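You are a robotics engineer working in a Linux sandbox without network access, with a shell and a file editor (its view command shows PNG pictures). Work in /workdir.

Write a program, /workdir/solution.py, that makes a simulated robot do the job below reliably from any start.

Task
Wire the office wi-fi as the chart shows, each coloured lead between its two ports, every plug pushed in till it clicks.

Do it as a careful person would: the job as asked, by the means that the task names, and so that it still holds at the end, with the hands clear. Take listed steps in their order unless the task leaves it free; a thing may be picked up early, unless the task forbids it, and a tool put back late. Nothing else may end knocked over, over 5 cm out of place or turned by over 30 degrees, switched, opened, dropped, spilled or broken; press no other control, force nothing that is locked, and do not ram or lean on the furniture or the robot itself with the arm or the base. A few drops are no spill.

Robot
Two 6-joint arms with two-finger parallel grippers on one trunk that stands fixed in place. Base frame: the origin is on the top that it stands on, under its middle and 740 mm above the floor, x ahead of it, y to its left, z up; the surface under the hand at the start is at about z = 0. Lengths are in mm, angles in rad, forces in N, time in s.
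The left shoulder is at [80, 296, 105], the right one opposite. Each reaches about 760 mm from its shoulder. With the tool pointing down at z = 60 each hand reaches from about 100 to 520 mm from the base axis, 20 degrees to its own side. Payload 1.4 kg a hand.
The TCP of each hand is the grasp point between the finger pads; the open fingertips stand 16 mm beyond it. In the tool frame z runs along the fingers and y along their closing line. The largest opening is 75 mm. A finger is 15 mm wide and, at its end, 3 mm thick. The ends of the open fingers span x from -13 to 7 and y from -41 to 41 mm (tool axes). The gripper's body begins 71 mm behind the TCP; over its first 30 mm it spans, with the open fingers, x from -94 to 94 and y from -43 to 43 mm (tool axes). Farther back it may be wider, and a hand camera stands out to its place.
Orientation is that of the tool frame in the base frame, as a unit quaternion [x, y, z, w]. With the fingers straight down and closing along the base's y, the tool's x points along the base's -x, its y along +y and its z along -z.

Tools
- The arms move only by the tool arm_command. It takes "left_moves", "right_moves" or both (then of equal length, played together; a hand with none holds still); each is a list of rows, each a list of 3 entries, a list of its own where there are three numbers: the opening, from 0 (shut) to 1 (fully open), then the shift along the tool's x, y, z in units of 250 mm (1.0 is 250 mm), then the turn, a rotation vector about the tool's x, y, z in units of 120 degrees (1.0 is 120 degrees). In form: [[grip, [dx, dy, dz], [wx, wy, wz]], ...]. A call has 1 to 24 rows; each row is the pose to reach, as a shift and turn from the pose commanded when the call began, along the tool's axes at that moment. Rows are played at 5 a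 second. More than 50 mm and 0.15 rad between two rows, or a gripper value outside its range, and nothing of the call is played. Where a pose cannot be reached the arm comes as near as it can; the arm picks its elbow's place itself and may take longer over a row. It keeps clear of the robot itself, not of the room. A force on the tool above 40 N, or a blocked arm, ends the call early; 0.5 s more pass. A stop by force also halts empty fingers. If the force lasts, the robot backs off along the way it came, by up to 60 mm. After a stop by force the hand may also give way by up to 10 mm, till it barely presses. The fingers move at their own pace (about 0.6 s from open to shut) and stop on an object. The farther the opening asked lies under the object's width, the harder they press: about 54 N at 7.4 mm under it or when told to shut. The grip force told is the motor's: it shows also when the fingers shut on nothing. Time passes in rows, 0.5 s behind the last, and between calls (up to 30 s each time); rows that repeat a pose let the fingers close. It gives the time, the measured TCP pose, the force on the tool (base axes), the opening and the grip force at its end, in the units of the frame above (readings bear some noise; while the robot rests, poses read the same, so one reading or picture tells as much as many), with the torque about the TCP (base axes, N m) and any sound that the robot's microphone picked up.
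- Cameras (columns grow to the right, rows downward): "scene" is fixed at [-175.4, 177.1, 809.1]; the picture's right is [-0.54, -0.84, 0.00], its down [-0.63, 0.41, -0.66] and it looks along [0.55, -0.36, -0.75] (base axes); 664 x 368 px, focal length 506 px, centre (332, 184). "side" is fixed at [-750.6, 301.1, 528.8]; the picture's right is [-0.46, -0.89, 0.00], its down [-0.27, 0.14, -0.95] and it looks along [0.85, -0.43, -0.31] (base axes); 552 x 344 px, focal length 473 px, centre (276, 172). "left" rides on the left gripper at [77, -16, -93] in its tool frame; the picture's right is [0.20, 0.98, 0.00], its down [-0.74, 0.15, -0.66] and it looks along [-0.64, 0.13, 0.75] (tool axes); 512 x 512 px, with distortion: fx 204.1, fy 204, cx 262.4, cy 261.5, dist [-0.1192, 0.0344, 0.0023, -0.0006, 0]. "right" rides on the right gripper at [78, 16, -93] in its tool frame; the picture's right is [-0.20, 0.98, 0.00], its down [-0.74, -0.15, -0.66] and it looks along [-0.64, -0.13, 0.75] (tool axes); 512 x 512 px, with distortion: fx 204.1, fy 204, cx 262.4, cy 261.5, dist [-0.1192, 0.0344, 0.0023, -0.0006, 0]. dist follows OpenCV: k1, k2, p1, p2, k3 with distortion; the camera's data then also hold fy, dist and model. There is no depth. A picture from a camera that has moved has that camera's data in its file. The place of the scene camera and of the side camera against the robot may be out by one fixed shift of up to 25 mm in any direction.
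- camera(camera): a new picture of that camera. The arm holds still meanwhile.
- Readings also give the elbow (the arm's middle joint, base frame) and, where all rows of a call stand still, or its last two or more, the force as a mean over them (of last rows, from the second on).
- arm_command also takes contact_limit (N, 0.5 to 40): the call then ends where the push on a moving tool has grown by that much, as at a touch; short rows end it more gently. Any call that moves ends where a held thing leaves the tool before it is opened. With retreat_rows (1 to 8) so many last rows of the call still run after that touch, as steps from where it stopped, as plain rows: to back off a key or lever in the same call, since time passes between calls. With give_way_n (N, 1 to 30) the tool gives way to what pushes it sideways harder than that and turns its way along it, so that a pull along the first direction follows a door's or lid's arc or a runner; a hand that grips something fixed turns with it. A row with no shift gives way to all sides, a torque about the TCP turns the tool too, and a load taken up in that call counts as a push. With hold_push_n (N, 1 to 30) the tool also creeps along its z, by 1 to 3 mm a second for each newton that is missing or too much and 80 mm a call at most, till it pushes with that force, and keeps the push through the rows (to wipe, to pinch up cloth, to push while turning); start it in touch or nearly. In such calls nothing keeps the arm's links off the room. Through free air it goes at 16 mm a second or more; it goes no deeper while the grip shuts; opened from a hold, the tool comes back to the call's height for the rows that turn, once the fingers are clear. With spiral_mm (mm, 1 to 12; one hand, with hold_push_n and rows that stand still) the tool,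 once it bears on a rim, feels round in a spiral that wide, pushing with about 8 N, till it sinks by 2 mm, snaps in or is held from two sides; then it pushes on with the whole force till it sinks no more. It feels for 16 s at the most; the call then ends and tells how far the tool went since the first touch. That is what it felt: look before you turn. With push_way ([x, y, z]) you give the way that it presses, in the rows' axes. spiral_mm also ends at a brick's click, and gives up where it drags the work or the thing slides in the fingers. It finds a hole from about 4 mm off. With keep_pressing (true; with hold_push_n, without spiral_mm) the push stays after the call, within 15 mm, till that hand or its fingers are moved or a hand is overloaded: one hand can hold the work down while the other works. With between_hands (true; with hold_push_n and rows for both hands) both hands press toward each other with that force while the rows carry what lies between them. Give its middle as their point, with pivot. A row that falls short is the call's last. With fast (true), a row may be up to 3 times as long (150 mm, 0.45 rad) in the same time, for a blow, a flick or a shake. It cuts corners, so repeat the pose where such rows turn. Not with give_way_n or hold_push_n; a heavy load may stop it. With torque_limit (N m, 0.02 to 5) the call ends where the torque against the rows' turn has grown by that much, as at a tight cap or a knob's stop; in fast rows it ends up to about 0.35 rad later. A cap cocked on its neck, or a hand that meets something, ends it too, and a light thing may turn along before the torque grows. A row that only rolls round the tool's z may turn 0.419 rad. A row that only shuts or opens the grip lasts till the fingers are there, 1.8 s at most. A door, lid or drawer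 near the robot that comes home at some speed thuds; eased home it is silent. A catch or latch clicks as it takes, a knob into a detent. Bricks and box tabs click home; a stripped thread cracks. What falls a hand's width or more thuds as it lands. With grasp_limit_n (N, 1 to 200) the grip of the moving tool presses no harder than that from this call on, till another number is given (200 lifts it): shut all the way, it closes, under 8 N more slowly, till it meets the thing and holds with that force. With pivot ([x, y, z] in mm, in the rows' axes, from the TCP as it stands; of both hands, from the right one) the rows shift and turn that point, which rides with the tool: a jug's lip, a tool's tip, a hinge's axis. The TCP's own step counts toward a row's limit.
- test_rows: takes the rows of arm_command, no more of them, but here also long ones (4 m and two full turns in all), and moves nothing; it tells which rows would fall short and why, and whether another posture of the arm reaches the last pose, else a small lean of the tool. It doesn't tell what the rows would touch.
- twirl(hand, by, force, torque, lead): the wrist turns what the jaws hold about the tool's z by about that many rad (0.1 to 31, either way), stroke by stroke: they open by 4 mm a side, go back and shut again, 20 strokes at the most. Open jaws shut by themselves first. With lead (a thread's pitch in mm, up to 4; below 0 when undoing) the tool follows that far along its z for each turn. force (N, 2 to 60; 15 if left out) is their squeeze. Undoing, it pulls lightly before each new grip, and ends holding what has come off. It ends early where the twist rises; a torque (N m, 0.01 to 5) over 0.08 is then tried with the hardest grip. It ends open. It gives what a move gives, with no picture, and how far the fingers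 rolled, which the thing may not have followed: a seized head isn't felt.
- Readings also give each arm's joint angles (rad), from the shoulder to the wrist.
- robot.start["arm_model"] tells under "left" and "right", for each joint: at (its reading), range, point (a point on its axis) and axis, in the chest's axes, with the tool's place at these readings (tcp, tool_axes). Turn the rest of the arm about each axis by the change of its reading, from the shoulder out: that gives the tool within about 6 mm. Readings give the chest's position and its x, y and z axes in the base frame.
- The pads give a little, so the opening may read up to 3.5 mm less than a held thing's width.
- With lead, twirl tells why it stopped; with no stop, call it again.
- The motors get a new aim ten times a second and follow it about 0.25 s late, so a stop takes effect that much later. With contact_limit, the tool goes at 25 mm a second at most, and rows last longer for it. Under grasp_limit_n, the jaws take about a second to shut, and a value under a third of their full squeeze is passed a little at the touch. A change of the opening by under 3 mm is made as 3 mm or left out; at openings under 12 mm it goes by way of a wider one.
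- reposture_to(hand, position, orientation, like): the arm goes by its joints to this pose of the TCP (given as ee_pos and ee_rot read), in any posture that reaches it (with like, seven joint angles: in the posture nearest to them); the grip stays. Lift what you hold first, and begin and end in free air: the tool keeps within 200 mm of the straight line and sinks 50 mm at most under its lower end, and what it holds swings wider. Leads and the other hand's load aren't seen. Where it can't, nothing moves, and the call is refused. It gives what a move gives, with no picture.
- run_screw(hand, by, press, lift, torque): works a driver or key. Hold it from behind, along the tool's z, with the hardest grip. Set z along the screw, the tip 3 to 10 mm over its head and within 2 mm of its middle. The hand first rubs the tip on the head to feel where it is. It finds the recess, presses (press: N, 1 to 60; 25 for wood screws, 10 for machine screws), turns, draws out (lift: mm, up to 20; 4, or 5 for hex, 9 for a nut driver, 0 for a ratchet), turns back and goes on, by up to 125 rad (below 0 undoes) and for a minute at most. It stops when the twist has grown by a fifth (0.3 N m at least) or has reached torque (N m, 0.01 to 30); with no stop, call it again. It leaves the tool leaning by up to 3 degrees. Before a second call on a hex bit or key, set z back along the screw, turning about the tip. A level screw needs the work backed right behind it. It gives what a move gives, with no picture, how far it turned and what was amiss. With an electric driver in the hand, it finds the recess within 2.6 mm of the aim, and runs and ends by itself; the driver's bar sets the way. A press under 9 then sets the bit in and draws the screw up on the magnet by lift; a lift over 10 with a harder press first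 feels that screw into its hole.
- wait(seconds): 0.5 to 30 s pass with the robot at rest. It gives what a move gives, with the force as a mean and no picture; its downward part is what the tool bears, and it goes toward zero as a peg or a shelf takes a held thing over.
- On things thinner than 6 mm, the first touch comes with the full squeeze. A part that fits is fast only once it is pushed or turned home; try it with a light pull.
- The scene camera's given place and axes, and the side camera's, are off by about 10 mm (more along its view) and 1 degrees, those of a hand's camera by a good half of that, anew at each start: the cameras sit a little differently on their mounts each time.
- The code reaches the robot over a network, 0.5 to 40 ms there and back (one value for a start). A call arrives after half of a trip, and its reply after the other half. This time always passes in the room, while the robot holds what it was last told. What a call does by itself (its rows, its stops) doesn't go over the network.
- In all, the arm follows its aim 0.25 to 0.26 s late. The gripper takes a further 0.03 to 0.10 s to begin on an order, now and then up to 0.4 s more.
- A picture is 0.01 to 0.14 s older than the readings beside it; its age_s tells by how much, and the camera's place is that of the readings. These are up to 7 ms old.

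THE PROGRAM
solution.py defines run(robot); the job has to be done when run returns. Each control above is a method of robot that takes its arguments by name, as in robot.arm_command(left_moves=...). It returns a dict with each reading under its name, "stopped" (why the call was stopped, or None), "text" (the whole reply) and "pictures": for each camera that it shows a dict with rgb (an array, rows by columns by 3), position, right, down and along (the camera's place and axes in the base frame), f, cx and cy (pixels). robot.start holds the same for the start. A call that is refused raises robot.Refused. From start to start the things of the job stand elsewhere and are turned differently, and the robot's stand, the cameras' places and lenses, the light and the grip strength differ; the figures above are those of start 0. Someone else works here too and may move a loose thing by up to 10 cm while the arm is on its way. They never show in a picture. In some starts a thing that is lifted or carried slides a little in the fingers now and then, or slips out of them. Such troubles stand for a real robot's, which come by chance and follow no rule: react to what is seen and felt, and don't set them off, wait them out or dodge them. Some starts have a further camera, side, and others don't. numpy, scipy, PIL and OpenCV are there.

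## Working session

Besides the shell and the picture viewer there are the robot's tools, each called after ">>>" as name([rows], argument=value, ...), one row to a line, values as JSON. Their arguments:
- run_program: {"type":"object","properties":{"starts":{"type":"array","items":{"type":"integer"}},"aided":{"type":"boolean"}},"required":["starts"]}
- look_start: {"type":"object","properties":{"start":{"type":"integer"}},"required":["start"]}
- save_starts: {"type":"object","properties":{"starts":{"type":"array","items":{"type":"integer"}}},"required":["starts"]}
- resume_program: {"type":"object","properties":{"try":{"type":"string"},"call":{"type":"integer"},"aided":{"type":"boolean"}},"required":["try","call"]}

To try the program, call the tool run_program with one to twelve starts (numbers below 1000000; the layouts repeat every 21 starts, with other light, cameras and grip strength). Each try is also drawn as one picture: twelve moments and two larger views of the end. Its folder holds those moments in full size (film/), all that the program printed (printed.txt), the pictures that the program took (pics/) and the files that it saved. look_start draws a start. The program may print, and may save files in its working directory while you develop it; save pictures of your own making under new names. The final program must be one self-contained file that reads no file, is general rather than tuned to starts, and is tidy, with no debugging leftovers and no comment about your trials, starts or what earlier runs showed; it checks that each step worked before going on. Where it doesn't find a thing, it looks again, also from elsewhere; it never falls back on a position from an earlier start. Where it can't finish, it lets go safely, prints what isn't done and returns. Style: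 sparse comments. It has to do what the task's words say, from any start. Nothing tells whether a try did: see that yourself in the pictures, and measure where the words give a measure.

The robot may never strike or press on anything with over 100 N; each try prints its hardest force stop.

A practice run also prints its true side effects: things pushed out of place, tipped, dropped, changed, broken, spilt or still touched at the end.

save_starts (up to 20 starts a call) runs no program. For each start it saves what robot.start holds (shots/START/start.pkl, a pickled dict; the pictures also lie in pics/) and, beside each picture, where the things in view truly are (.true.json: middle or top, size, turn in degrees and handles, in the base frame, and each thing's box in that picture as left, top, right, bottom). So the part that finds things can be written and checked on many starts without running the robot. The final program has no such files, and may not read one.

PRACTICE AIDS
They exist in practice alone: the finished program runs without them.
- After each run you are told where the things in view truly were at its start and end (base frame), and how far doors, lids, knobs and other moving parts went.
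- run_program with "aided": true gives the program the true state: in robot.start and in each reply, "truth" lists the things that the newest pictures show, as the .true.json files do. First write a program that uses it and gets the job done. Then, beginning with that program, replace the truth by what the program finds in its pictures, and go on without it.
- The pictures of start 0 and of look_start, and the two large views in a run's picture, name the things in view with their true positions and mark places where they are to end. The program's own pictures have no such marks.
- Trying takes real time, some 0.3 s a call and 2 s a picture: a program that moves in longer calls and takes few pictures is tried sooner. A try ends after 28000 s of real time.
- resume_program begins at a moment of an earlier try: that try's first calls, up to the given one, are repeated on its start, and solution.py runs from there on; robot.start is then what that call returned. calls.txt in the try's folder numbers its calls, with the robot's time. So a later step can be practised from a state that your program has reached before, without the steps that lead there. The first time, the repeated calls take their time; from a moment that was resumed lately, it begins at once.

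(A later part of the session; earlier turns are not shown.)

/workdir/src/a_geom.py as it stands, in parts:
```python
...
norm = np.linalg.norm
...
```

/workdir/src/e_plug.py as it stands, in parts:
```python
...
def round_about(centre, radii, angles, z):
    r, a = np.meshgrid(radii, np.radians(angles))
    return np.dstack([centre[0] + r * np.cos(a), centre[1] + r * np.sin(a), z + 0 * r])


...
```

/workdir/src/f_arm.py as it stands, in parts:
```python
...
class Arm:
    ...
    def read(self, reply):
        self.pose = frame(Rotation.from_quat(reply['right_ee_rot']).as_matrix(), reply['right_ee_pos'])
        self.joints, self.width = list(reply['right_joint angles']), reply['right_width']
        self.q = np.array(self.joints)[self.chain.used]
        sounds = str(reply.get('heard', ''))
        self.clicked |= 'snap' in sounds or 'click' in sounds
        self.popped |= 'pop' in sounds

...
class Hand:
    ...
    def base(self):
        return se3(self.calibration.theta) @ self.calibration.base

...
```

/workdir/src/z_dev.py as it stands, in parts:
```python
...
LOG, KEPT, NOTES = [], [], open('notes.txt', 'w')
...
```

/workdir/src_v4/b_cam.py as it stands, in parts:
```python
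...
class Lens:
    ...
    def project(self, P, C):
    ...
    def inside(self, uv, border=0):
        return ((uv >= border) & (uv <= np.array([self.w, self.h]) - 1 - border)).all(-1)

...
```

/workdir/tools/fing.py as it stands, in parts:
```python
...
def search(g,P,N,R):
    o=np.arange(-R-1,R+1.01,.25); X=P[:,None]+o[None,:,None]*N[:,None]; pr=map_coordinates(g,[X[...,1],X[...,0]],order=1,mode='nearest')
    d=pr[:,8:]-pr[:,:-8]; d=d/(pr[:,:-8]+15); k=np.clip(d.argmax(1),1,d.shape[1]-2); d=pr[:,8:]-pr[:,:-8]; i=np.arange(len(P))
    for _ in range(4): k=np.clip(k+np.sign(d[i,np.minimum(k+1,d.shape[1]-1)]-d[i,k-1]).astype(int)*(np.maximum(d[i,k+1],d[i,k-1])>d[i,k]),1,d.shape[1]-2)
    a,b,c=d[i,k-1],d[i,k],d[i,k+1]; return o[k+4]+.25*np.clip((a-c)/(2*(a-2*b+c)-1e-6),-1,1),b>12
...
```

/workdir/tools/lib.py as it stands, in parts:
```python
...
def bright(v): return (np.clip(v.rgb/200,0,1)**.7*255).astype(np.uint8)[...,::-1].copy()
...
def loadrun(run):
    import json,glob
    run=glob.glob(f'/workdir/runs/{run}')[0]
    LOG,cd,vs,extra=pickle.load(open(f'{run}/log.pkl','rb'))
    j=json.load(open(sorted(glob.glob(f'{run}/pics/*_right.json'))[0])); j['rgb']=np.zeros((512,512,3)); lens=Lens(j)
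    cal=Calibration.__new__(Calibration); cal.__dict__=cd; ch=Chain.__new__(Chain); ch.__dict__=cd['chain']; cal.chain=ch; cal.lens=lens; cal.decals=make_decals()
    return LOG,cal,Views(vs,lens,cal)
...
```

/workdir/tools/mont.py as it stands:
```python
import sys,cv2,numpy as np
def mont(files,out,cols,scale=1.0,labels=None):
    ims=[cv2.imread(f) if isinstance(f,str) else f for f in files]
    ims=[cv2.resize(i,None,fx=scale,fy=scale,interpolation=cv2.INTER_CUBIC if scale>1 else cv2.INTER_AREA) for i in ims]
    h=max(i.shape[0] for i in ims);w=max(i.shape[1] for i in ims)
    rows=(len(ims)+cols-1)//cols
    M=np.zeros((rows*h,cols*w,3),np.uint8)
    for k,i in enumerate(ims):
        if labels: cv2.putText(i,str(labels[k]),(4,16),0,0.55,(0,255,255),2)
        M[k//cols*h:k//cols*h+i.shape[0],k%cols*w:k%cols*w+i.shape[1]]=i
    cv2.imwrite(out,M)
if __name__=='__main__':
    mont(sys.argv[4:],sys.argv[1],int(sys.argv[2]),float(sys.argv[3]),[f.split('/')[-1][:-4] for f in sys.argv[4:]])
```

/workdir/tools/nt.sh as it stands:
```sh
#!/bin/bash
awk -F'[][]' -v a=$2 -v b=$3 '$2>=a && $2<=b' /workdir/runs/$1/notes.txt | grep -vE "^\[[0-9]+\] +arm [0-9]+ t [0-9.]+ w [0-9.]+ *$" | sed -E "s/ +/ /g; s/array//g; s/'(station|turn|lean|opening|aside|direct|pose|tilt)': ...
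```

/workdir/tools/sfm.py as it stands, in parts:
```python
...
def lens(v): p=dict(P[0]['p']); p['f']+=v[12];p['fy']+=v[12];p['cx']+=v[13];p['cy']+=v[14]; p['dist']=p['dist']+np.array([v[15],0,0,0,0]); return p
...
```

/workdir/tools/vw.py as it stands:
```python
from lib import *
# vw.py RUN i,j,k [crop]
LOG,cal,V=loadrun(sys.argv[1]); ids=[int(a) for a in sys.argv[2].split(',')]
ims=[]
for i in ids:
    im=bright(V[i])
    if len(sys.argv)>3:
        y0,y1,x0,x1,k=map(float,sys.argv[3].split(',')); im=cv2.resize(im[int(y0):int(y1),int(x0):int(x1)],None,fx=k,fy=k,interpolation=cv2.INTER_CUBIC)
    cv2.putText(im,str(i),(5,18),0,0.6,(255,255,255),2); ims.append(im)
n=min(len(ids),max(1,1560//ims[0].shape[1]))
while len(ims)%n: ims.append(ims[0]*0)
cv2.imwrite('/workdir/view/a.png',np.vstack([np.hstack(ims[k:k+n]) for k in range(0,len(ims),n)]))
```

```bash
cd /workdir/tools; ./nt.sh 018_start67 12 40 190; echo; grep -B3 -A3 "stopped" ../runs/018_start62/notes.txt | sed -E 's/ +/ /g' | cut -c1-220; echo;  grep -h -B4 -A2 "out of reach\|stopped in" ../runs/018_start6{3,6}/notes.txt | grep -v "test " | sed -E 's/ +/ /g' | cut -c1-220 | head -30
```

```text
[12] spots {'yellow': [([-48.15, -93.7 ]), ([-74.98, -66.37])], 'red': [([ -61.99, -153.76]), ([ -74.43, -182.25])], 'blue': [([ 65.6 , -61.15]), ([ 60.01, -22.84])], 'green': [([ 68.38, -97
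[12] across 123
[12] STEP yellow
[12] travel [-88.87 -58.54 75. 82.58 0. 0. ]
[14] view 5 marks 6 tool [-89.44 -58.55 75. 82.84 0.3 -0.07] res [ 0.26 0.25 -0.06]
[14] found yellow near [-61.57 -80.03] [([-73.82, -66.22, 4.42, 34.54]), ([-48.19, -94.58, 6.43, 36.18])]
[14] travel [ -4.71 -45.91 75. 82.38 20. -0. ]
[16] view 6 marks 11 tool [ -5.48 -47.22 73.87 82.43 19.66 -0.16] res [ 1. -0.33 0.12]
[16] confirm 0.01 [-73.35 -66.03 5.85] [35.42 4.92 7.11]
[16] confirm 0.01 [-46.96 -93.3 4.99] [36.61 0.77 2.85]
[16] option [-73.35 -66.03 5.85] 35 fibre modem LAN 0.0 cord 7 (True, (-2, 33, 0, 0), 28, 0)
[16] option [-46.96 -93.3 4.99] 37 fibre modem LAN 0.0 cord 6 (True, (-2, 33, 0, 0), 28, 0)
[16] travel [-82.82 -72.76 50.53 35.42 33. 0. ]
[18] view 7 marks 4 tool [-83.76 -72.83 50.46 35.31 32.72 0.06] res [-0.22 -0.43 -0.29]
[18] refit [-73.3 -66.8 6.55] [34. 3.26 -1.41] doubt [0. 0.03 0.06]
[21] gripped [-10.8 -0. 12.47 0. 33.07 -0. ] asked [-11.63 0. 12.43 -0. 33. 0. ] width 13.0
[22] view 8 marks 2 tool [-83.01 -71.6 18.35 34.2 32.98 0.45] res [-0.13 -0.51 -0.31]
[22] travel [-200. -58.8 51.07 90. 33.07 -0. ]
[24] tip [ 0.05 -6.71 -0.37] ang [-0.06 -0.04 0.04] trim [0. 0. 0.]
[25] view 9 marks 10 tool [-199.94 -44.16 50.44 89.99 33.04 0.12] res [-0.06 -0.17 -0.08]
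[25] slip -1.5 16.0 edges 1.31
[26] tip [ 0.42 -7. -1.73] ang [-0. 0.26 0.07] trim [0.12 0.24 0.13]
[27] tip [ 1.08 2.02 -4.57] ang [ 0.25 0.87 -0.57] trim [0.77 0.72 1.48]
[28] tip [-0.51 -5.45 0.87] ang [ 0.06 -0.03 -0.18] trim [0.77 0.72 1.48]
[29] tip [3.04 0.6 2.28] ang [-0.15 0.33 -0.69] trim [ 0.92 -0.39 0.43]
[30] tip [ 1.14 -6.91 -1.11] ang [ 0.24 0.17 -0.22] trim [ 0.92 -0.39 0.43]
[31] view 10 marks 10 tool [-198.56 -47.73 47.83 90.19 48.56 -0.27] res [-0.09 -0.62 -0.15]
[31] slip 0.0 4.0 edges 1.5
[31] SETBACK a pose is out of reach
[31] SETBACK in recovery no room for the hand
[32] STEP yellow
[32] travel [-72.95 -69.84 75. 78.75 0. 0. ]
[34] view 11 marks 8 tool [-73.56 -69.95 75.83 78.67 0.03 -0.11] res [0.21 0.02 0.01]
[34] found yellow near [-46.96 -93.3 ] [([-47.86, -94.34, 5.33, 35.77]), ([-200.38, -26.07, 5.28, 87.1 ])]
[34] travel [ 10.1 -63.02 75. 78.91 20. -0. ]
[36] view 12 marks 7 tool [ 8.79 -62.7 74.58 78.76 19.61 -0.24] res [-0.03 -0.02 -0.25]
[36] confirm 0.01 [-47.11 -93.24 4.87] [36.2 1. 4.07]
[36] confirm 0.08 [-199.88 -25.71 5.84] [84.06 -5.33 -0.09]
[36] option [-199.88 -25.71 5.84] 84 fibre modem LAN 0.02 cord 6 (True, (-2, 33, 0, 0), 28, 0)
[36] option [-47.11 -93.24 4.87] 36 fibre modem LAN 0.02 cord 6 (True, (-2, 33, 0, 0), 28, 0)
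[36] travel [-201.08 -37.28 50.53 84.06 33. 0. ]
[38] view 13 marks 12 tool [-199.59 -39.03 51.06 84. 32.72 0.02] res [ 0.36 -0.17 0.02]
[38] refit [-197.46 -28.41 9.56] [87.6 -0.02 -1.63] doubt [0.01 nan 0.11]

[28] arm 24 t 52.4 w 10.8
[28] tip [ 1.94 2.56 -1.39] ang [-0.5 0.48 0.3 ] trim [ 0.59 -0.09 0.7 ]
[28] captured red power unit 12 V OUT try 0
[29] arm 13 t 54.5 w 10.8 stopped in row 8 (right hand): the force on the tool passed its limit at 42 N (the readings are from after the stop); the commanded pose is now the me
[30] rep 0 t 55.3 w 10.8
[30] tip [ 5.2 -5.54 -9.31] ang [-3.33 2.18 -0.84] trim [ 0.59 -0.09 0.7 ]
[30] pressed 24 (0, 0)
--
[76] arm 24 t 151.9 w 13.0
[76] tip [-1. 7.26 -0.61] ang [ 0.25 -0.42 0.3 ] trim [ 0.28 -0.22 0.46]
[76] captured yellow router WAN try 2
[77] arm 18 t 154.2 w 13.0 heard: snap stopped in row 9 (right hand): the arm was blocked; the commanded pose is now the measured one
[78] rep 0 t 154.9 w 13.0
[78] tip [-0.24 11.37 -1.03] ang [ 0.21 -0.76 0.46] trim [ 0.28 -0.22 0.46]
[78] pressed 24 (0, 0)
--
[114] arm 1 t 204.8 w 10.8
[114] tip [-0.87 4.22 -0.3 ] ang [-0.13 -0.05 0.04] trim [-0.39 0.2 -0.42]
[114] captured red router 12 V IN try 0
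[115] arm 23 t 207.8 w 10.8 heard: snap stopped in row 13 (right hand): the arm was blocked; the commanded pose is now the measured one
[116] rep 0 t 208.6 w 10.8
[116] tip [-0.48 7.31 -0.42] ang [-0.02 -0.5 -0. ] trim [-0.39 0.2 -0.42]
[116] pressed 24 (0, 0)

[44] slip -0.75 0.0 edges 1.86
[45] arm 24 t 70.6 w 13.0
[45] tip [-0.55 7.87 -0.58] ang [ 0.29 -0.63 0.17] trim [0.36 0.18 0.28]
[45] captured yellow router WAN try 0
[46] arm 18 t 72.9 w 13.0 heard: snap stopped in row 9 (right hand): the arm was blocked; the commanded pose is now the measured one
[47] rep 0 t 73.6 w 13.0
[47] tip [-1.31 11.76 -0.86] ang [ 0.22 -0.43 0.49] trim [0.36 0.18 0.28]
--
[60] gripped [ 18.86 0. 12.35 180. 0.44 -0. ] asked [ 19.7 0. 12.3 180. 0. 0. ] width 11.0
[61] view 20 marks 3 tool [ -53.3 -151.99 18.71 158.46 0.32 -0.63] res [-0.21 0.51 -0.16]
[61] spot [ -26.51 -146.56] yaw -17 swing -85 rests -17 cost 0.56
[61] travel [ -8.43 -151.94 33.45 163.43 0.44 -0. ]
[62] arm 5 t 90.7 w 0.0 stopped in row 5 (right hand): the held thing left the tool; the commanded pose is now the measured one
[63] rep 0 t 91.4 w 0.0
[63] SETBACK the arm was stopped on its way
--
[127] arm 24 t 194.5 w 10.9
[128] arm 1 t 195.2 w 10.9
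[128] tip [0.2 4.33 2.09] ang [0.01 0.28 0.28] trim [0. 0. 0.]
[128] captured red router 12 V IN try 0
[129] arm 18 t 197.3 w 10.9 stopped in row 8 (right hand): the arm was blocked; the commanded pose is now the measured one
[130] rep 0 t 198.1 w 10.9
[130] tip [ -2.51 -10.22 -2.2 ] ang [-0.19 3.63 0.63] trim [0. 0. 0.]
--
[133] arm 24 t 209.8 w 10.7
[134] arm 1 t 210.5 w 10.7
[134] tip [-0.13 4.24 2.28] ang [0.06 0.49 0.37] trim [2.81 0.57 0.97]
[134] captured red router 12 V IN try 1
[135] arm 18 t 212.6 w 10.7 stopped in row 8 (right hand): the arm was blocked; the commanded pose is now the measured one
[136] rep 0 t 213.3 w 10.7
```

```bash
cd /workdir/tools; python vw.py 018_start67 8,9,10 140,330,190,380,2.7
```

```text
(no output)
```

View /workdir/view/a.png

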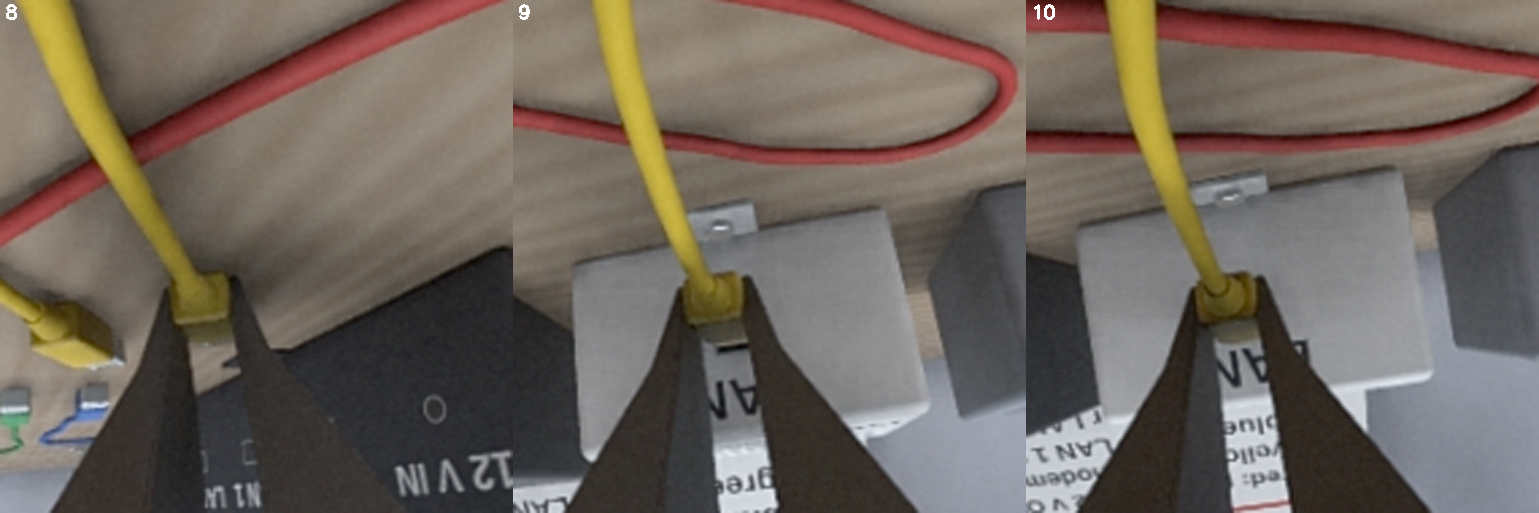

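```bash
cd /workdir/tools; cat > pu.py <<'EOF'
import sys,re,glob,collections
import numpy as np
st=collections.defaultdict(list)
for run in sorted(glob.glob('/workdir/runs/'+sys.argv[1])):
    L=open(run+'/notes.txt').read().split('\n'); port=None; seq=[]; tip=None; slip=''
    for l in L:
        if m:=re.search(r'tip \[(.*?)\] ang \[(.*?)\]',l): tip=np.array(m[1].split(),float); ang=np.array(m[2].split(),float)
        if m:=re.search(r'slip (\S+) (\S+)',l): slip=m[1]+','+m[2]
        if m:=re.search(r'captured \w+ (.*) try (\d)',l): port=m[1]; seq=[f't{m[2]} s{slip} ({tip[0]:.1f},{tip[1]:.1f},{tip[2]:.1f})']
        if 'pressed' in l: seq.append(f'{tip[1]:.1f}')
        if 'blocked' in l: seq.append('B')
        if ('SEATED' in l or 'SETBACK' in l) and port:
            n=sum(1 for s in seq[1:] if s!='B'); st[port].append(n)
            if n>int(sys.argv[2]): print(run.split('/')[-1],port,' '.join(seq),l.split()[-1])
            port=None
for p,v in st.items(): print(p,np.bincount(v))
EOF
python pu.py '01[78]*' 2
```

```text
017_start42 print server LAN t0 s0.0,-1.0 (0.1,3.3,2.6) 4.7 6.4 10.5 11.2 13.1 12.8 11.8 home
017_start46 print server LAN t0 s0.5,-1.0 (-0.5,8.6,-0.4) 11.6 12.3 11.1 14.3 True
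017_start51 router 12 V IN t0 s1.0,-5.0 (0.5,3.4,1.9) B 4.8 B 5.0 B 6.3 True
017_start54 router 12 V IN t0 s-0.75,-4.0 (0.4,5.3,1.2) B 7.8 B 7.8 B 9.0 True
017_start54 print server LAN t0 s0.5,0.0 (-0.6,9.2,-0.0) 12.0 12.6 12.0 14.0 True
017_start54 access point LAN t0 s-0.5,-5.0 (-0.5,7.8,1.5) 9.4 9.3 13.4 True
017_start54 router LAN 1 t1 s-1.0,-4.0 (-0.4,3.1,0.2) B 9.7 B 9.7 B 12.9 True
018_start60 print server LAN t0 s1.25,2.0 (-0.5,8.1,0.6) 10.4 11.4 11.5 13.4 True
018_start60 router LAN 1 t0 s-0.75,-4.0 (-0.3,6.8,0.8) B 7.0 B 6.8 B 11.7 True
018_start61 print server LAN t0 s2.0,2.0 (-1.3,3.1,0.3) 4.9 5.3 6.9 7.7 9.2 9.8 7.8 False
018_start61 router LAN 2 t0 s0.25,-7.0 (-0.5,7.3,1.8) B 6.6 B 5.9 B 13.0 True
018_start62 print server LAN t0 s2.25,1.0 (-0.7,5.7,0.9) 7.8 8.4 7.3 7.8 11.4 True
018_start63 print server LAN t1 s0.0,1.0 (-0.6,8.6,-1.0) 11.8 12.4 13.5 True
018_start63 router LAN 2 t5 s1.25,2.0 (-0.4,4.3,-2.9) 5.2 7.5 6.4 7.2 B 5.9 B 11.4 True
018_start71 print server LAN t1 s1.0,0.0 (-0.9,2.4,-0.8) 8.5 8.7 8.5 9.2 13.2 True
power unit 12 V OUT [ 0 22]
fibre modem LAN [ 0 20  2]
router 12 V IN [ 0 19  0  2]
print server LAN [ 0 12  3  1  3  2  0  2]
access point LAN [ 0 20  2  1]
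router LAN 1 [ 0 20  0  2]
router LAN 2 [ 0 20  0  1  0  0  1]
router WAN [ 0 21]
```

```bash
cd /workdir/tools; grep -E "STEP|option|gripped|spot |barred" ../runs/018_start66/notes.txt | awk -F'[][]' '$2>66 && $2<260' | sed -E "s/ +/ /g; s/np.float64//; s/router 12 V IN//" | cut -c1-140 | head -48; python vw.py 018_start66 0,23,29,30,31,32,35,36,41,46,50,55 >/dev/null
```

```text
[73] STEP red
[85] barred [-183.62 -225.24 19.62 162.67 -15. 0. ] the hand would meet the robot's body
[85] barred [-203.33 -218.01 18.32 159.67 -15. 0. ] the hand would meet the robot's body
[85] option [-161.07 -232.28 6.41] -17  0.76 cord 7 (False, ((-57.0), 0, 180, 0), 22, 0)
[91] gripped [-55.74 2.39 11.03 174. -0.43 0. ] asked [-56.19 2.44 11. 174. 0. 0. ] width 2.5
[93] spot [-101.07 -142.28] yaw 11 swing -83 rests 11 cost 0.32
[99] STEP red
[105] option [-135.08 -240.04 6.41] -24  0.74 cord 7 (False, ((-41.0), -15, 180, 0), 22, 0)
[110] gripped [-43.63 0.42 12.53 180. -15.34 -0. ] asked [-44.61 0.42 12.22 180. -15. 0. ] width 2.2
[112] spot [ -90.08 -150.04] yaw 7 swing -84 rests 7 cost 0.31
[118] STEP red
[124] option [-112.54 -219.21 7.71] -11  0.74 cord 7 (False, ((-41.0), -15, 180, 0), 22, 0)
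[129] gripped [-43.18 1.37 12.59 177. -15.12 -0. ] asked [-44.56 1.44 12.22 177. -15. 0. ] width 2.5
[131] spot [ -82.54 -174.21] yaw 5 swing -84 rests 5 cost 0.23
[138] STEP red
[144] barred [-151.52 -209.98 18.32 164.3 -15. 0. ] the hand would meet the robot's body
[144] option [-107.99 -219.5 7.73] -10  0.76 cord 7 (False, ((-57.0), 0, 180, 0), 22, 0)
[149] gripped [-54.92 3.15 10.7 174. -0.58 0. ] asked [-56.13 3.27 11. 174. 0. 0. ] width 2.5
[151] spot [ -77.99 -189.5 ] yaw 1 swing -85 rests 1 cost 0.23
[156] STEP red
[160] barred [-141.93 -209.34 17.1 165.57 0. 0. ] the hand would meet the robot's body
[160] barred [-146.11 -208.26 18.32 165.57 -15. 0. ] the hand would meet the robot's body
[160] barred [-157.43 -205.35 17.1 165.57 0. 0. ] the hand would meet the robot's body
[160] option [-102.38 -216.82 7.64] -8  0.78 cord 7 (False, ((-57.0), -15, 180, 0), 22, 0)
[165] gripped [-59.94 3.67 12.36 174. -15.19 0. ] asked [-60.43 3.72 12.22 174. -15. 0. ] width 2.2
[167] spot [ -87.38 -171.82] yaw 7 swing -83 rests 7 cost 0.21
[174] STEP red
[180] barred [-150.7 -209.38 18.32 165.03 -15. 0. ] the hand would meet the robot's body
[180] option [-107.05 -218.34 7.44] -9  0.76 cord 7 (False, ((-57.0), 0, 180, 0), 22, 0)
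[185] gripped [-55.18 3.17 10.41 174. -0.51 0. ] asked [-56.13 3.27 11. 174. 0. 0. ] width 2.5
[187] spot [ -92.05 -173.34] yaw 7 swing -85 rests 7 cost 0.21
[193] STEP red
[199] option [-110.87 -221.16 7.1 ] -11  0.74 cord 7 (False, ((-41.0), -15, 180, 0), 22, 0)
[204] gripped [-43.8 1.98 12.41 174. -15.41 -0. ] asked [-44.51 2.05 12.22 174. -15. 0. ] width 2.2
[206] spot [ -80.87 -176.16] yaw 5 swing -83 rests 5 cost 0.23
[212] STEP red
[216] barred [-140.83 -205.93 17.1 168.86 0. 0. ] the hand would meet the robot's body
[216] barred [-145.07 -205.1 18.32 168.86 -15. 0. ] the hand would meet the robot's body
[216] barred [-156.53 -202.84 17.1 168.86 0. 0. ] the hand would meet the robot's body
[216] option [-101.01 -211.53 5.2 ] -5  0.78 cord 7 (False, ((-57.0), -15, 180, 0), 22, 0)
[222] gripped [-59.88 4.09 12.28 174. -15.91 0. ] asked [-60.37 4.14 12.22 174. -15. 0. ] width 2.5
[224] spot [ -86.01 -181.53] yaw 5 swing -84 rests 5 cost 0.19
[230] STEP green
[234] option [ 110.06 -140.78 6.19] -172 print server LAN 0.4 cord 7 (False, (0, 0, 180, 0), 28, 0)
[234] option [ 116.01 -177.87 5.96] -173 print server LAN 0.4 cord 7 (False, (0, 0, 180, 0), 28, 0)
[239] gripped [ 0.58 0. 11.81 180. 0.39 -0. ] asked [ 0.7 0. 12.3 180. 0. 0. ] width 13.0
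[240] spot [ 20.25 -65.87] yaw 124 swing 85 rests 153 cost 0.94
[246] STEP green
```

View /workdir/view/a.png

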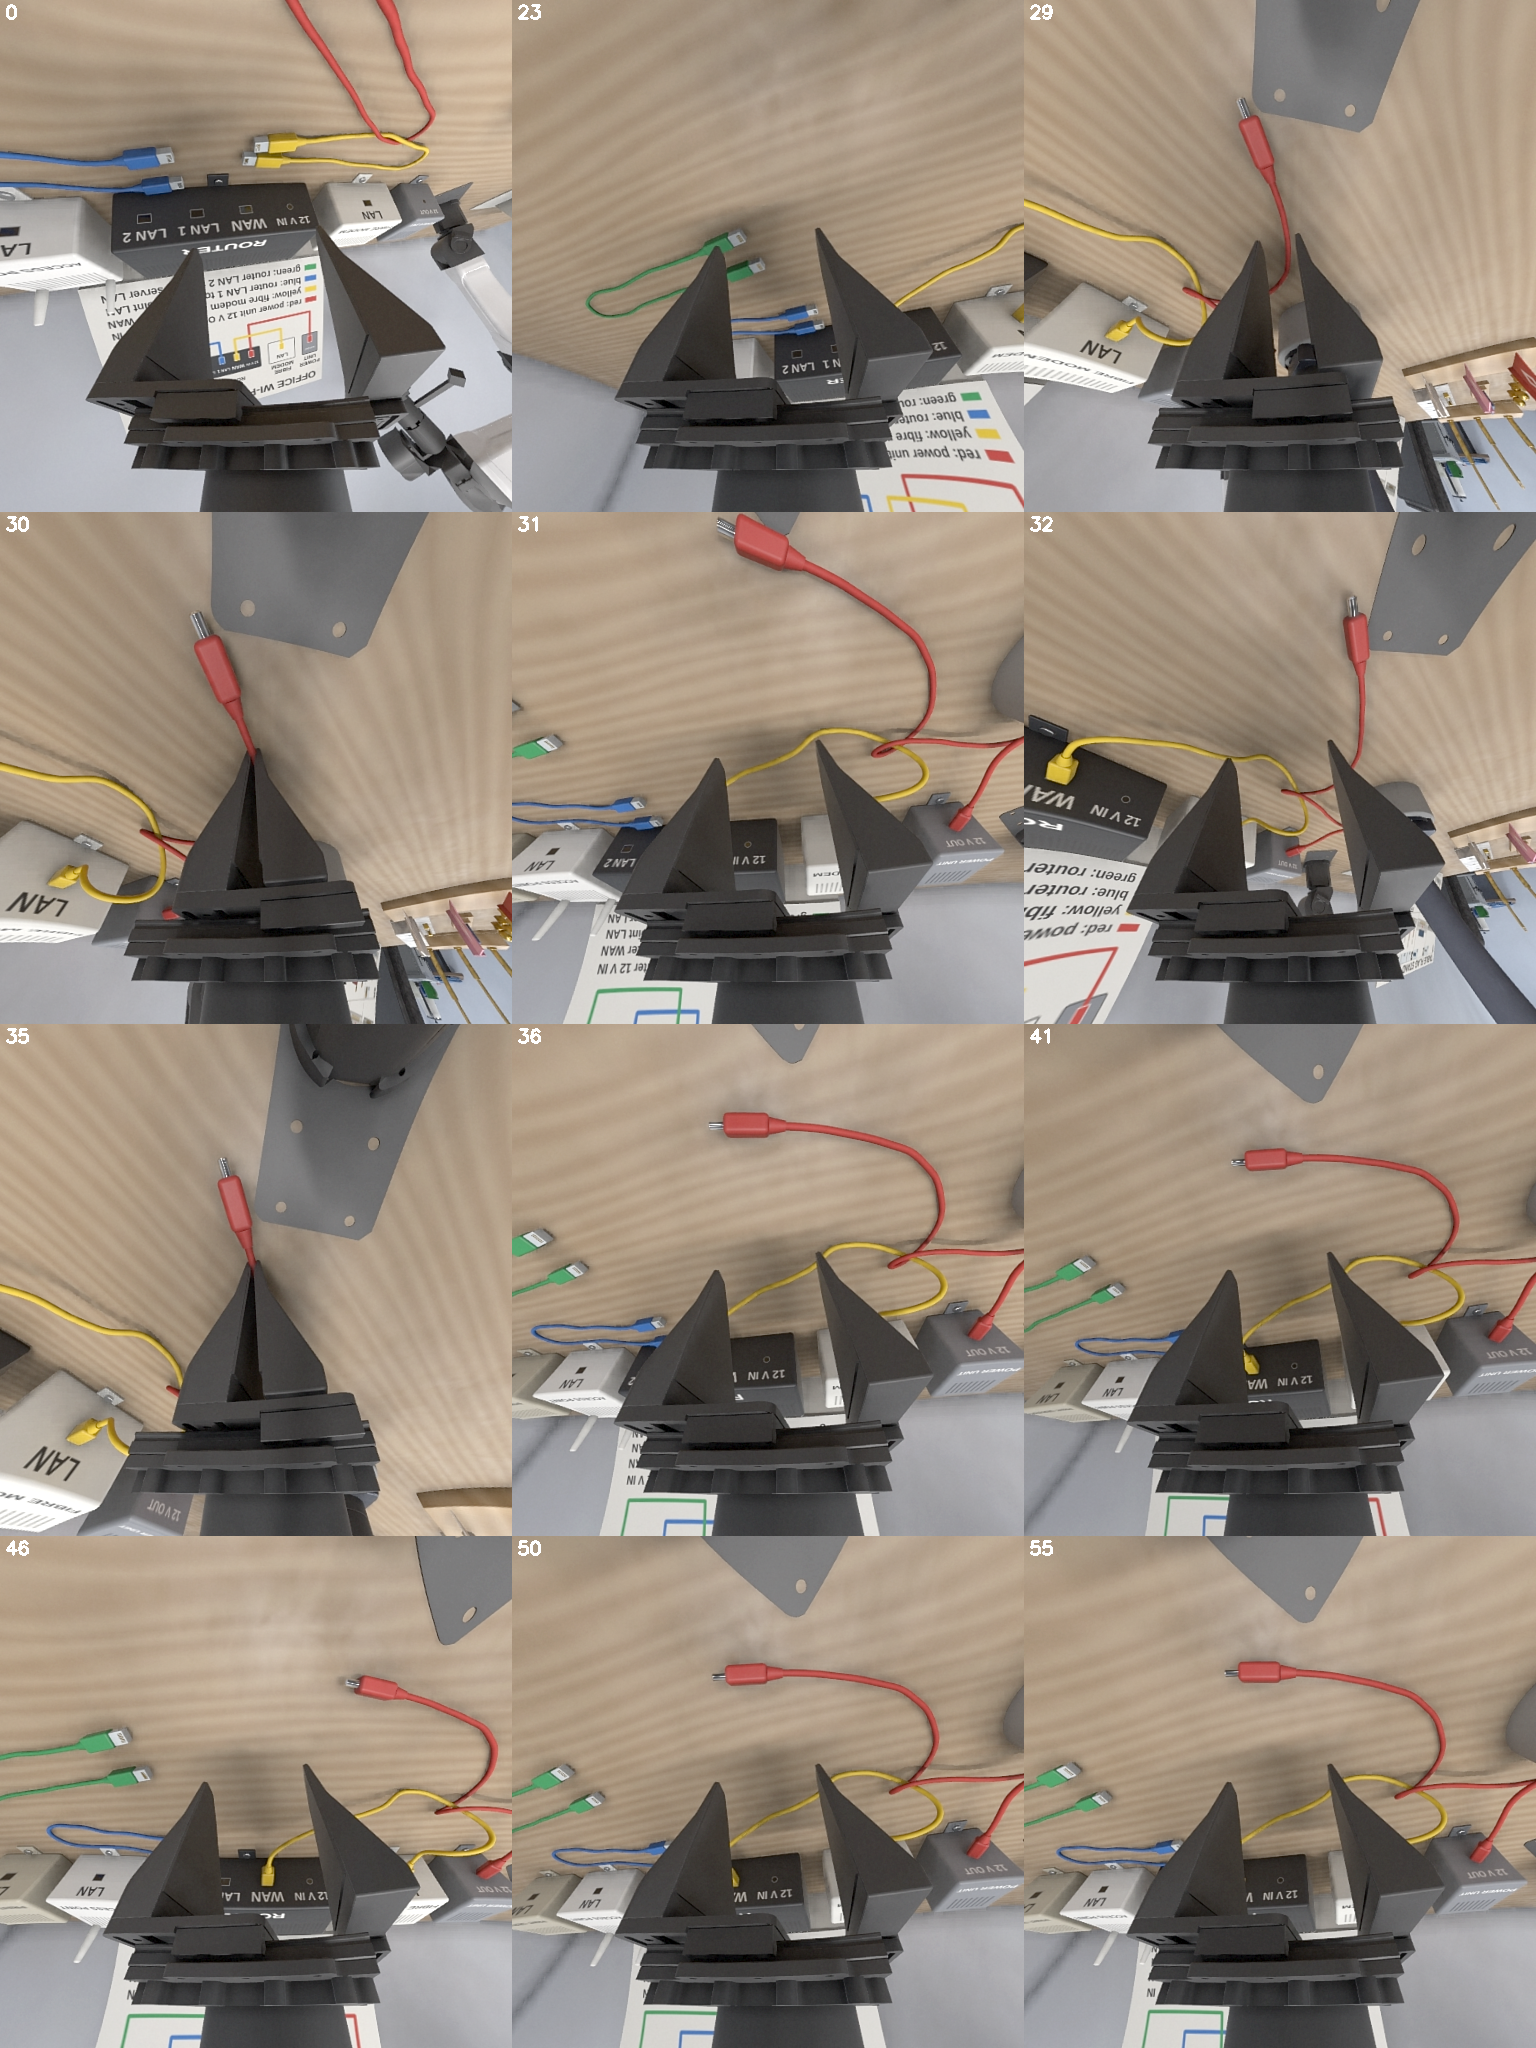

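```bash
cd /workdir/tools; grep -E "against red|view [0-9]+ |pinch" ../runs/018_start62/notes.txt | grep -B1 -A1 "against" | head -6 | sed -E 's/ +/ /g' | cut -c1-150;  grep -E "against red|view [0-9]+ |pinch|SETB" ../runs/018_start66/notes.txt | grep -B1 -A5 "against" | head -24 | sed -E 's/ +/ /g'| cut -c1-150; grep -h "against" ../runs/01[678]*/notes.txt | grep -v "\[0 0 0 0 0 0 0 0 0\]" | awk '{$1="";print}' | sort | uniq -c | sort -rn | head -20
```

```text
[220] view 62 marks 1 tool [-229.41 -99.62 85.55 164.25 0.14 -0.39] res [-0.23 0.28 0.2 ]
[220] against red [ 7 10 11 13 9 11 11 12 12] 0.9069069069069069
[222] view 63 marks 3 tool [-275.21 -104.16 75.09 113.03 9.65 0.13] res [ 0.11 -0.01 0.11]
[227] view 64 marks 1 tool [-231.52 -101.64 84.95 164.87 -0.01 -0.26] res [-0.54 0.25 0.06]
[227] against red [ 9 11 13 16 17 9 10 10 10] 0.9269269269269269
[229] view 65 marks 3 tool [-273.83 -103.57 74.97 113.16 9.83 0.08] res [-0.27 -0.04 0.05]
[342] view 98 marks 1 tool [-229.72 -98.76 83.06 164.44 -0.03 -0.17] res [ 0.08 -0.11 -0.29]
[342] against red [ 0 1 3 9 18 22 25 25 17] 0.8458458458458459
[344] view 99 marks 4 tool [-253.87 -95.72 74.61 96.64 10.33 -0.32] res [-0.06 0.14 -0.17]
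[344] pinch [-276.66 -123.42 6.1 ] -154.0 (np.float64(-41.0), 0, 180, 0) [-239.41 -107.95 3. ]
[346] view 100 marks 1 tool [-238.91 -107.25 50.89 2.13 -0.17 0.71] res [ 0.6 -0.25 -0.34]
[347] SETBACK the fingers met something on their way down
[353] view 101 marks 1 tool [-228.2 -98.93 85.31 164.7 0.15 -0.26] res [-0.15 -0.18 0.15]
[353] against red [ 0 0 1 3 4 7 21 24 26] 0.8508508508508509
[355] view 102 marks 3 tool [-263.14 -105.82 74.27 111.65 9.73 0.04] res [-0.33 0.1 0.05]
[355] pinch [-279.27 -117.84 6.1 ] -149.0 (np.float64(-41.0), 0, 180, 10) [-249.01 -91.63 3. ]
[357] view 103 marks 1 tool [-246.96 -93.67 50.71 55.55 0.59 9.73] res [ 0.06 0.11 -0.32]
[362] view 104 marks 0 tool [-246.39 -93.28 17.79 55.25 0.7 10.52] res [ 0.66 0.2 -0.21]
[369] view 105 marks 1 tool [-230.5 -100.2 85.59 164.49 0.29 0.22] res [-0.31 0.12 -0.02]
[369] against red [8 8 9 9 9 8 7 8 7] 0.8858858858858859
[371] view 106 marks 4 tool [-253.2 -99.77 73.66 96.56 9.41 -0.19] res [-0.05 0.16 -0.06]
[371] pinch [-285.54 -109.32 6.1 ] -140.0 (np.float64(-41.0), 0, 180, 0) [-251.41 -87.65 3. ]
[373] view 107 marks 1 tool [-249.83 -89.26 51.35 22.11 0.42 0.18] res [ 0.51 -0.25 -0.11]
[373] SETBACK the cord is not where it was seen
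[378] view 108 marks 1 tool [-228.46 -99.91 84.93 164.54 -0.12 -0.66] res [-0.28 -0.1 -0.19]
[378] against red [7 8 8 9 7 8 7 8 8] 0.8508508508508509
[380] view 109 marks 3 tool [-262.61 -105.06 75.08 111.7 9.72 0.15] res [-0.02 0.34 0.16]
[380] SETBACK the cord was not found at the mast
[385] view 110 marks 4 tool [-232.92 -22.55 95.44 79.18 0.45 -0.15] res [-0.16 0.47 0.02]
[387] view 111 marks 7 tool [-91.18 17.28 116.72 85.17 9.99 0.16] res [ 1.03 0.1 -0.17]
      1  against yellow [5 4 4 6 6 6 7 6 6] 0.9029029029029029
      1  against red [8 8 9 9 9 8 7 8 7] 0.8858858858858859
      1  against red [8 8 8 8 7 7 8 6 7] 0.8818818818818819
      1  against red [8 8 7 7 7 7 7 7 7] 0.8818818818818819
      1  against red [8 8 7 7 7 6 7 7 7] 0.8308308308308309
      1  against red [8 7 9 7 7 8 7 6 8] 0.8538538538538538
      1  against red [7 8 8 9 7 8 7 8 8] 0.8508508508508509
      1  against red [3 4 6 7 7 7 8 8 9] 0.8228228228228228
      1  against red [12 13 13 13 13 11 12 11 11] 0.8978978978978979
      1  against red [12 11 12 12 12 11 12 10 10] 0.8858858858858859
      1  against red [11 12 13 13 13 13 12 11 10] 0.8858858858858859
      1  against red [10 11 14 15 13 10 10 10 10] 0.9259259259259259
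      1  against red [10 11 12 12 12 13 11 12 10] 0.8858858858858859
      1  against red [10 10 12 14 13 13 11 12 10] 0.8468468468468469
      1  against red [1 4 5 6 7 8 8 9 9] 0.7997997997997998
      1  against red [0 3 4 7 7 7 8 9 9] 0.7887887887887888
      1  against red [ 9 11 13 16 17 9 10 10 10] 0.9269269269269269
      1  against red [ 8 9 11 14 15 10 12 10 11] 0.923923923923924
      1  against red [ 7 8 8 8 8 8 9 11 13] 0.8678678678678678
      1  against red [ 7 10 11 13 9 11 11 12 12] 0.9069069069069069
```

```bash
cd /workdir/tools; cat > ms.py <<'EOF'
from lib import *
ims=[]
for a in sys.argv[1:]:
    run,ids=a.split(':'); LOG,cal,V=loadrun(run)
    for i in map(int,ids.split(',')):
        v=V[i]; im=bright(v); foot=v.base[:3,3]
        for r in (50,58):
            uv=v.lens.project(round_about(foot,[r],np.arange(-100,121,4),3)[:,0],v.C)
            for p in uv: cv2.circle(im,tuple(np.int32(p)),1,(255,0,255) if r==50 else (255,255,0),-1)
        cv2.putText(im,run[-2:]+':'+str(i),(5,18),0,0.6,(255,255,255),2); ims.append(im[:400])
while len(ims)%3: ims.append(ims[0]*0)
cv2.imwrite('/workdir/view/a.png',np.vstack([np.hstack(ims[k:k+3]) for k in range(0,len(ims),3)]))
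EOF
python ms.py 018_start62:62,63 018_start66:98,99,101,105
```

```text
(no output)
```

View /workdir/view/a.png

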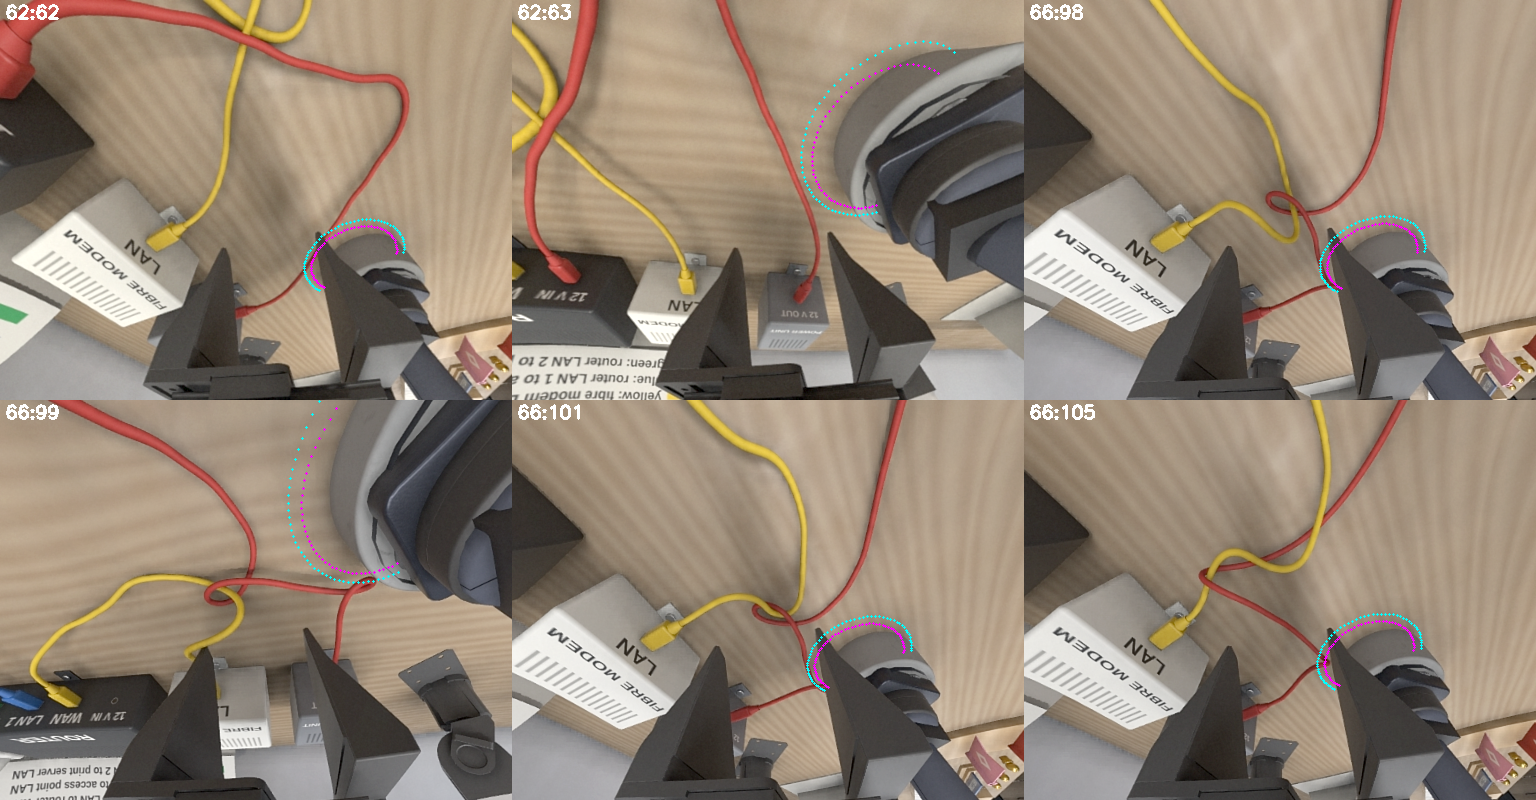

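```bash
cd /workdir/tools; grep -c "against \w* \[[ 0-9]*[1-9]" ../runs/01[678]*/notes.txt | grep -v ":0"; grep -il "touch" ../runs/01[345]*/*.txt; cat > ms2.py <<'EOF'
from lib import *
ims=[]
for run in sys.argv[1:]:
    LOG,cal,V=loadrun(run); best=[]
    for i in range(5,len(V)):
        d=V.vs[i]; foot=d['base'][:3,3]
        uv=V.lens.project(foot+[40,0,0],d['C'])
        if len(d['seated'])>=4 and V.lens.inside(uv,30) and uv[1]<300: best.append((norm(d['C'][:3,3]-foot),i))
    for _,i in sorted(best)[:1]:
        v=V[i]; im=bright(v); foot=v.base[:3,3]
        for r in (40,50):
            uv=v.lens.project(round_about(foot,[r],np.arange(-100,121,4),3)[:,0],v.C)
            for p in uv: cv2.circle(im,tuple(np.int32(p)),1,(255,0,255) if r==50 else (255,255,0),-1)
        cv2.putText(im,run[-2:]+':'+str(i),(5,18),0,0.6,(255,255,255),2); ims.append(im[:400])
while len(ims)%3: ims.append(ims[0]*0)
cv2.imwrite('/workdir/view/a.png',np.vstack([np.hstack(ims[k:k+3]) for k in range(0,len(ims),3)]))
EOF
python ms2.py 015_start32 015_start33 015_start37 015_start38 017_start59 017_start58
```

```text
../runs/017_start42/notes.txt:1
../runs/017_start45/notes.txt:15
../runs/017_start59/notes.txt:5
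../runs/018_start62/notes.txt:4
../runs/018_start66/notes.txt:8
```

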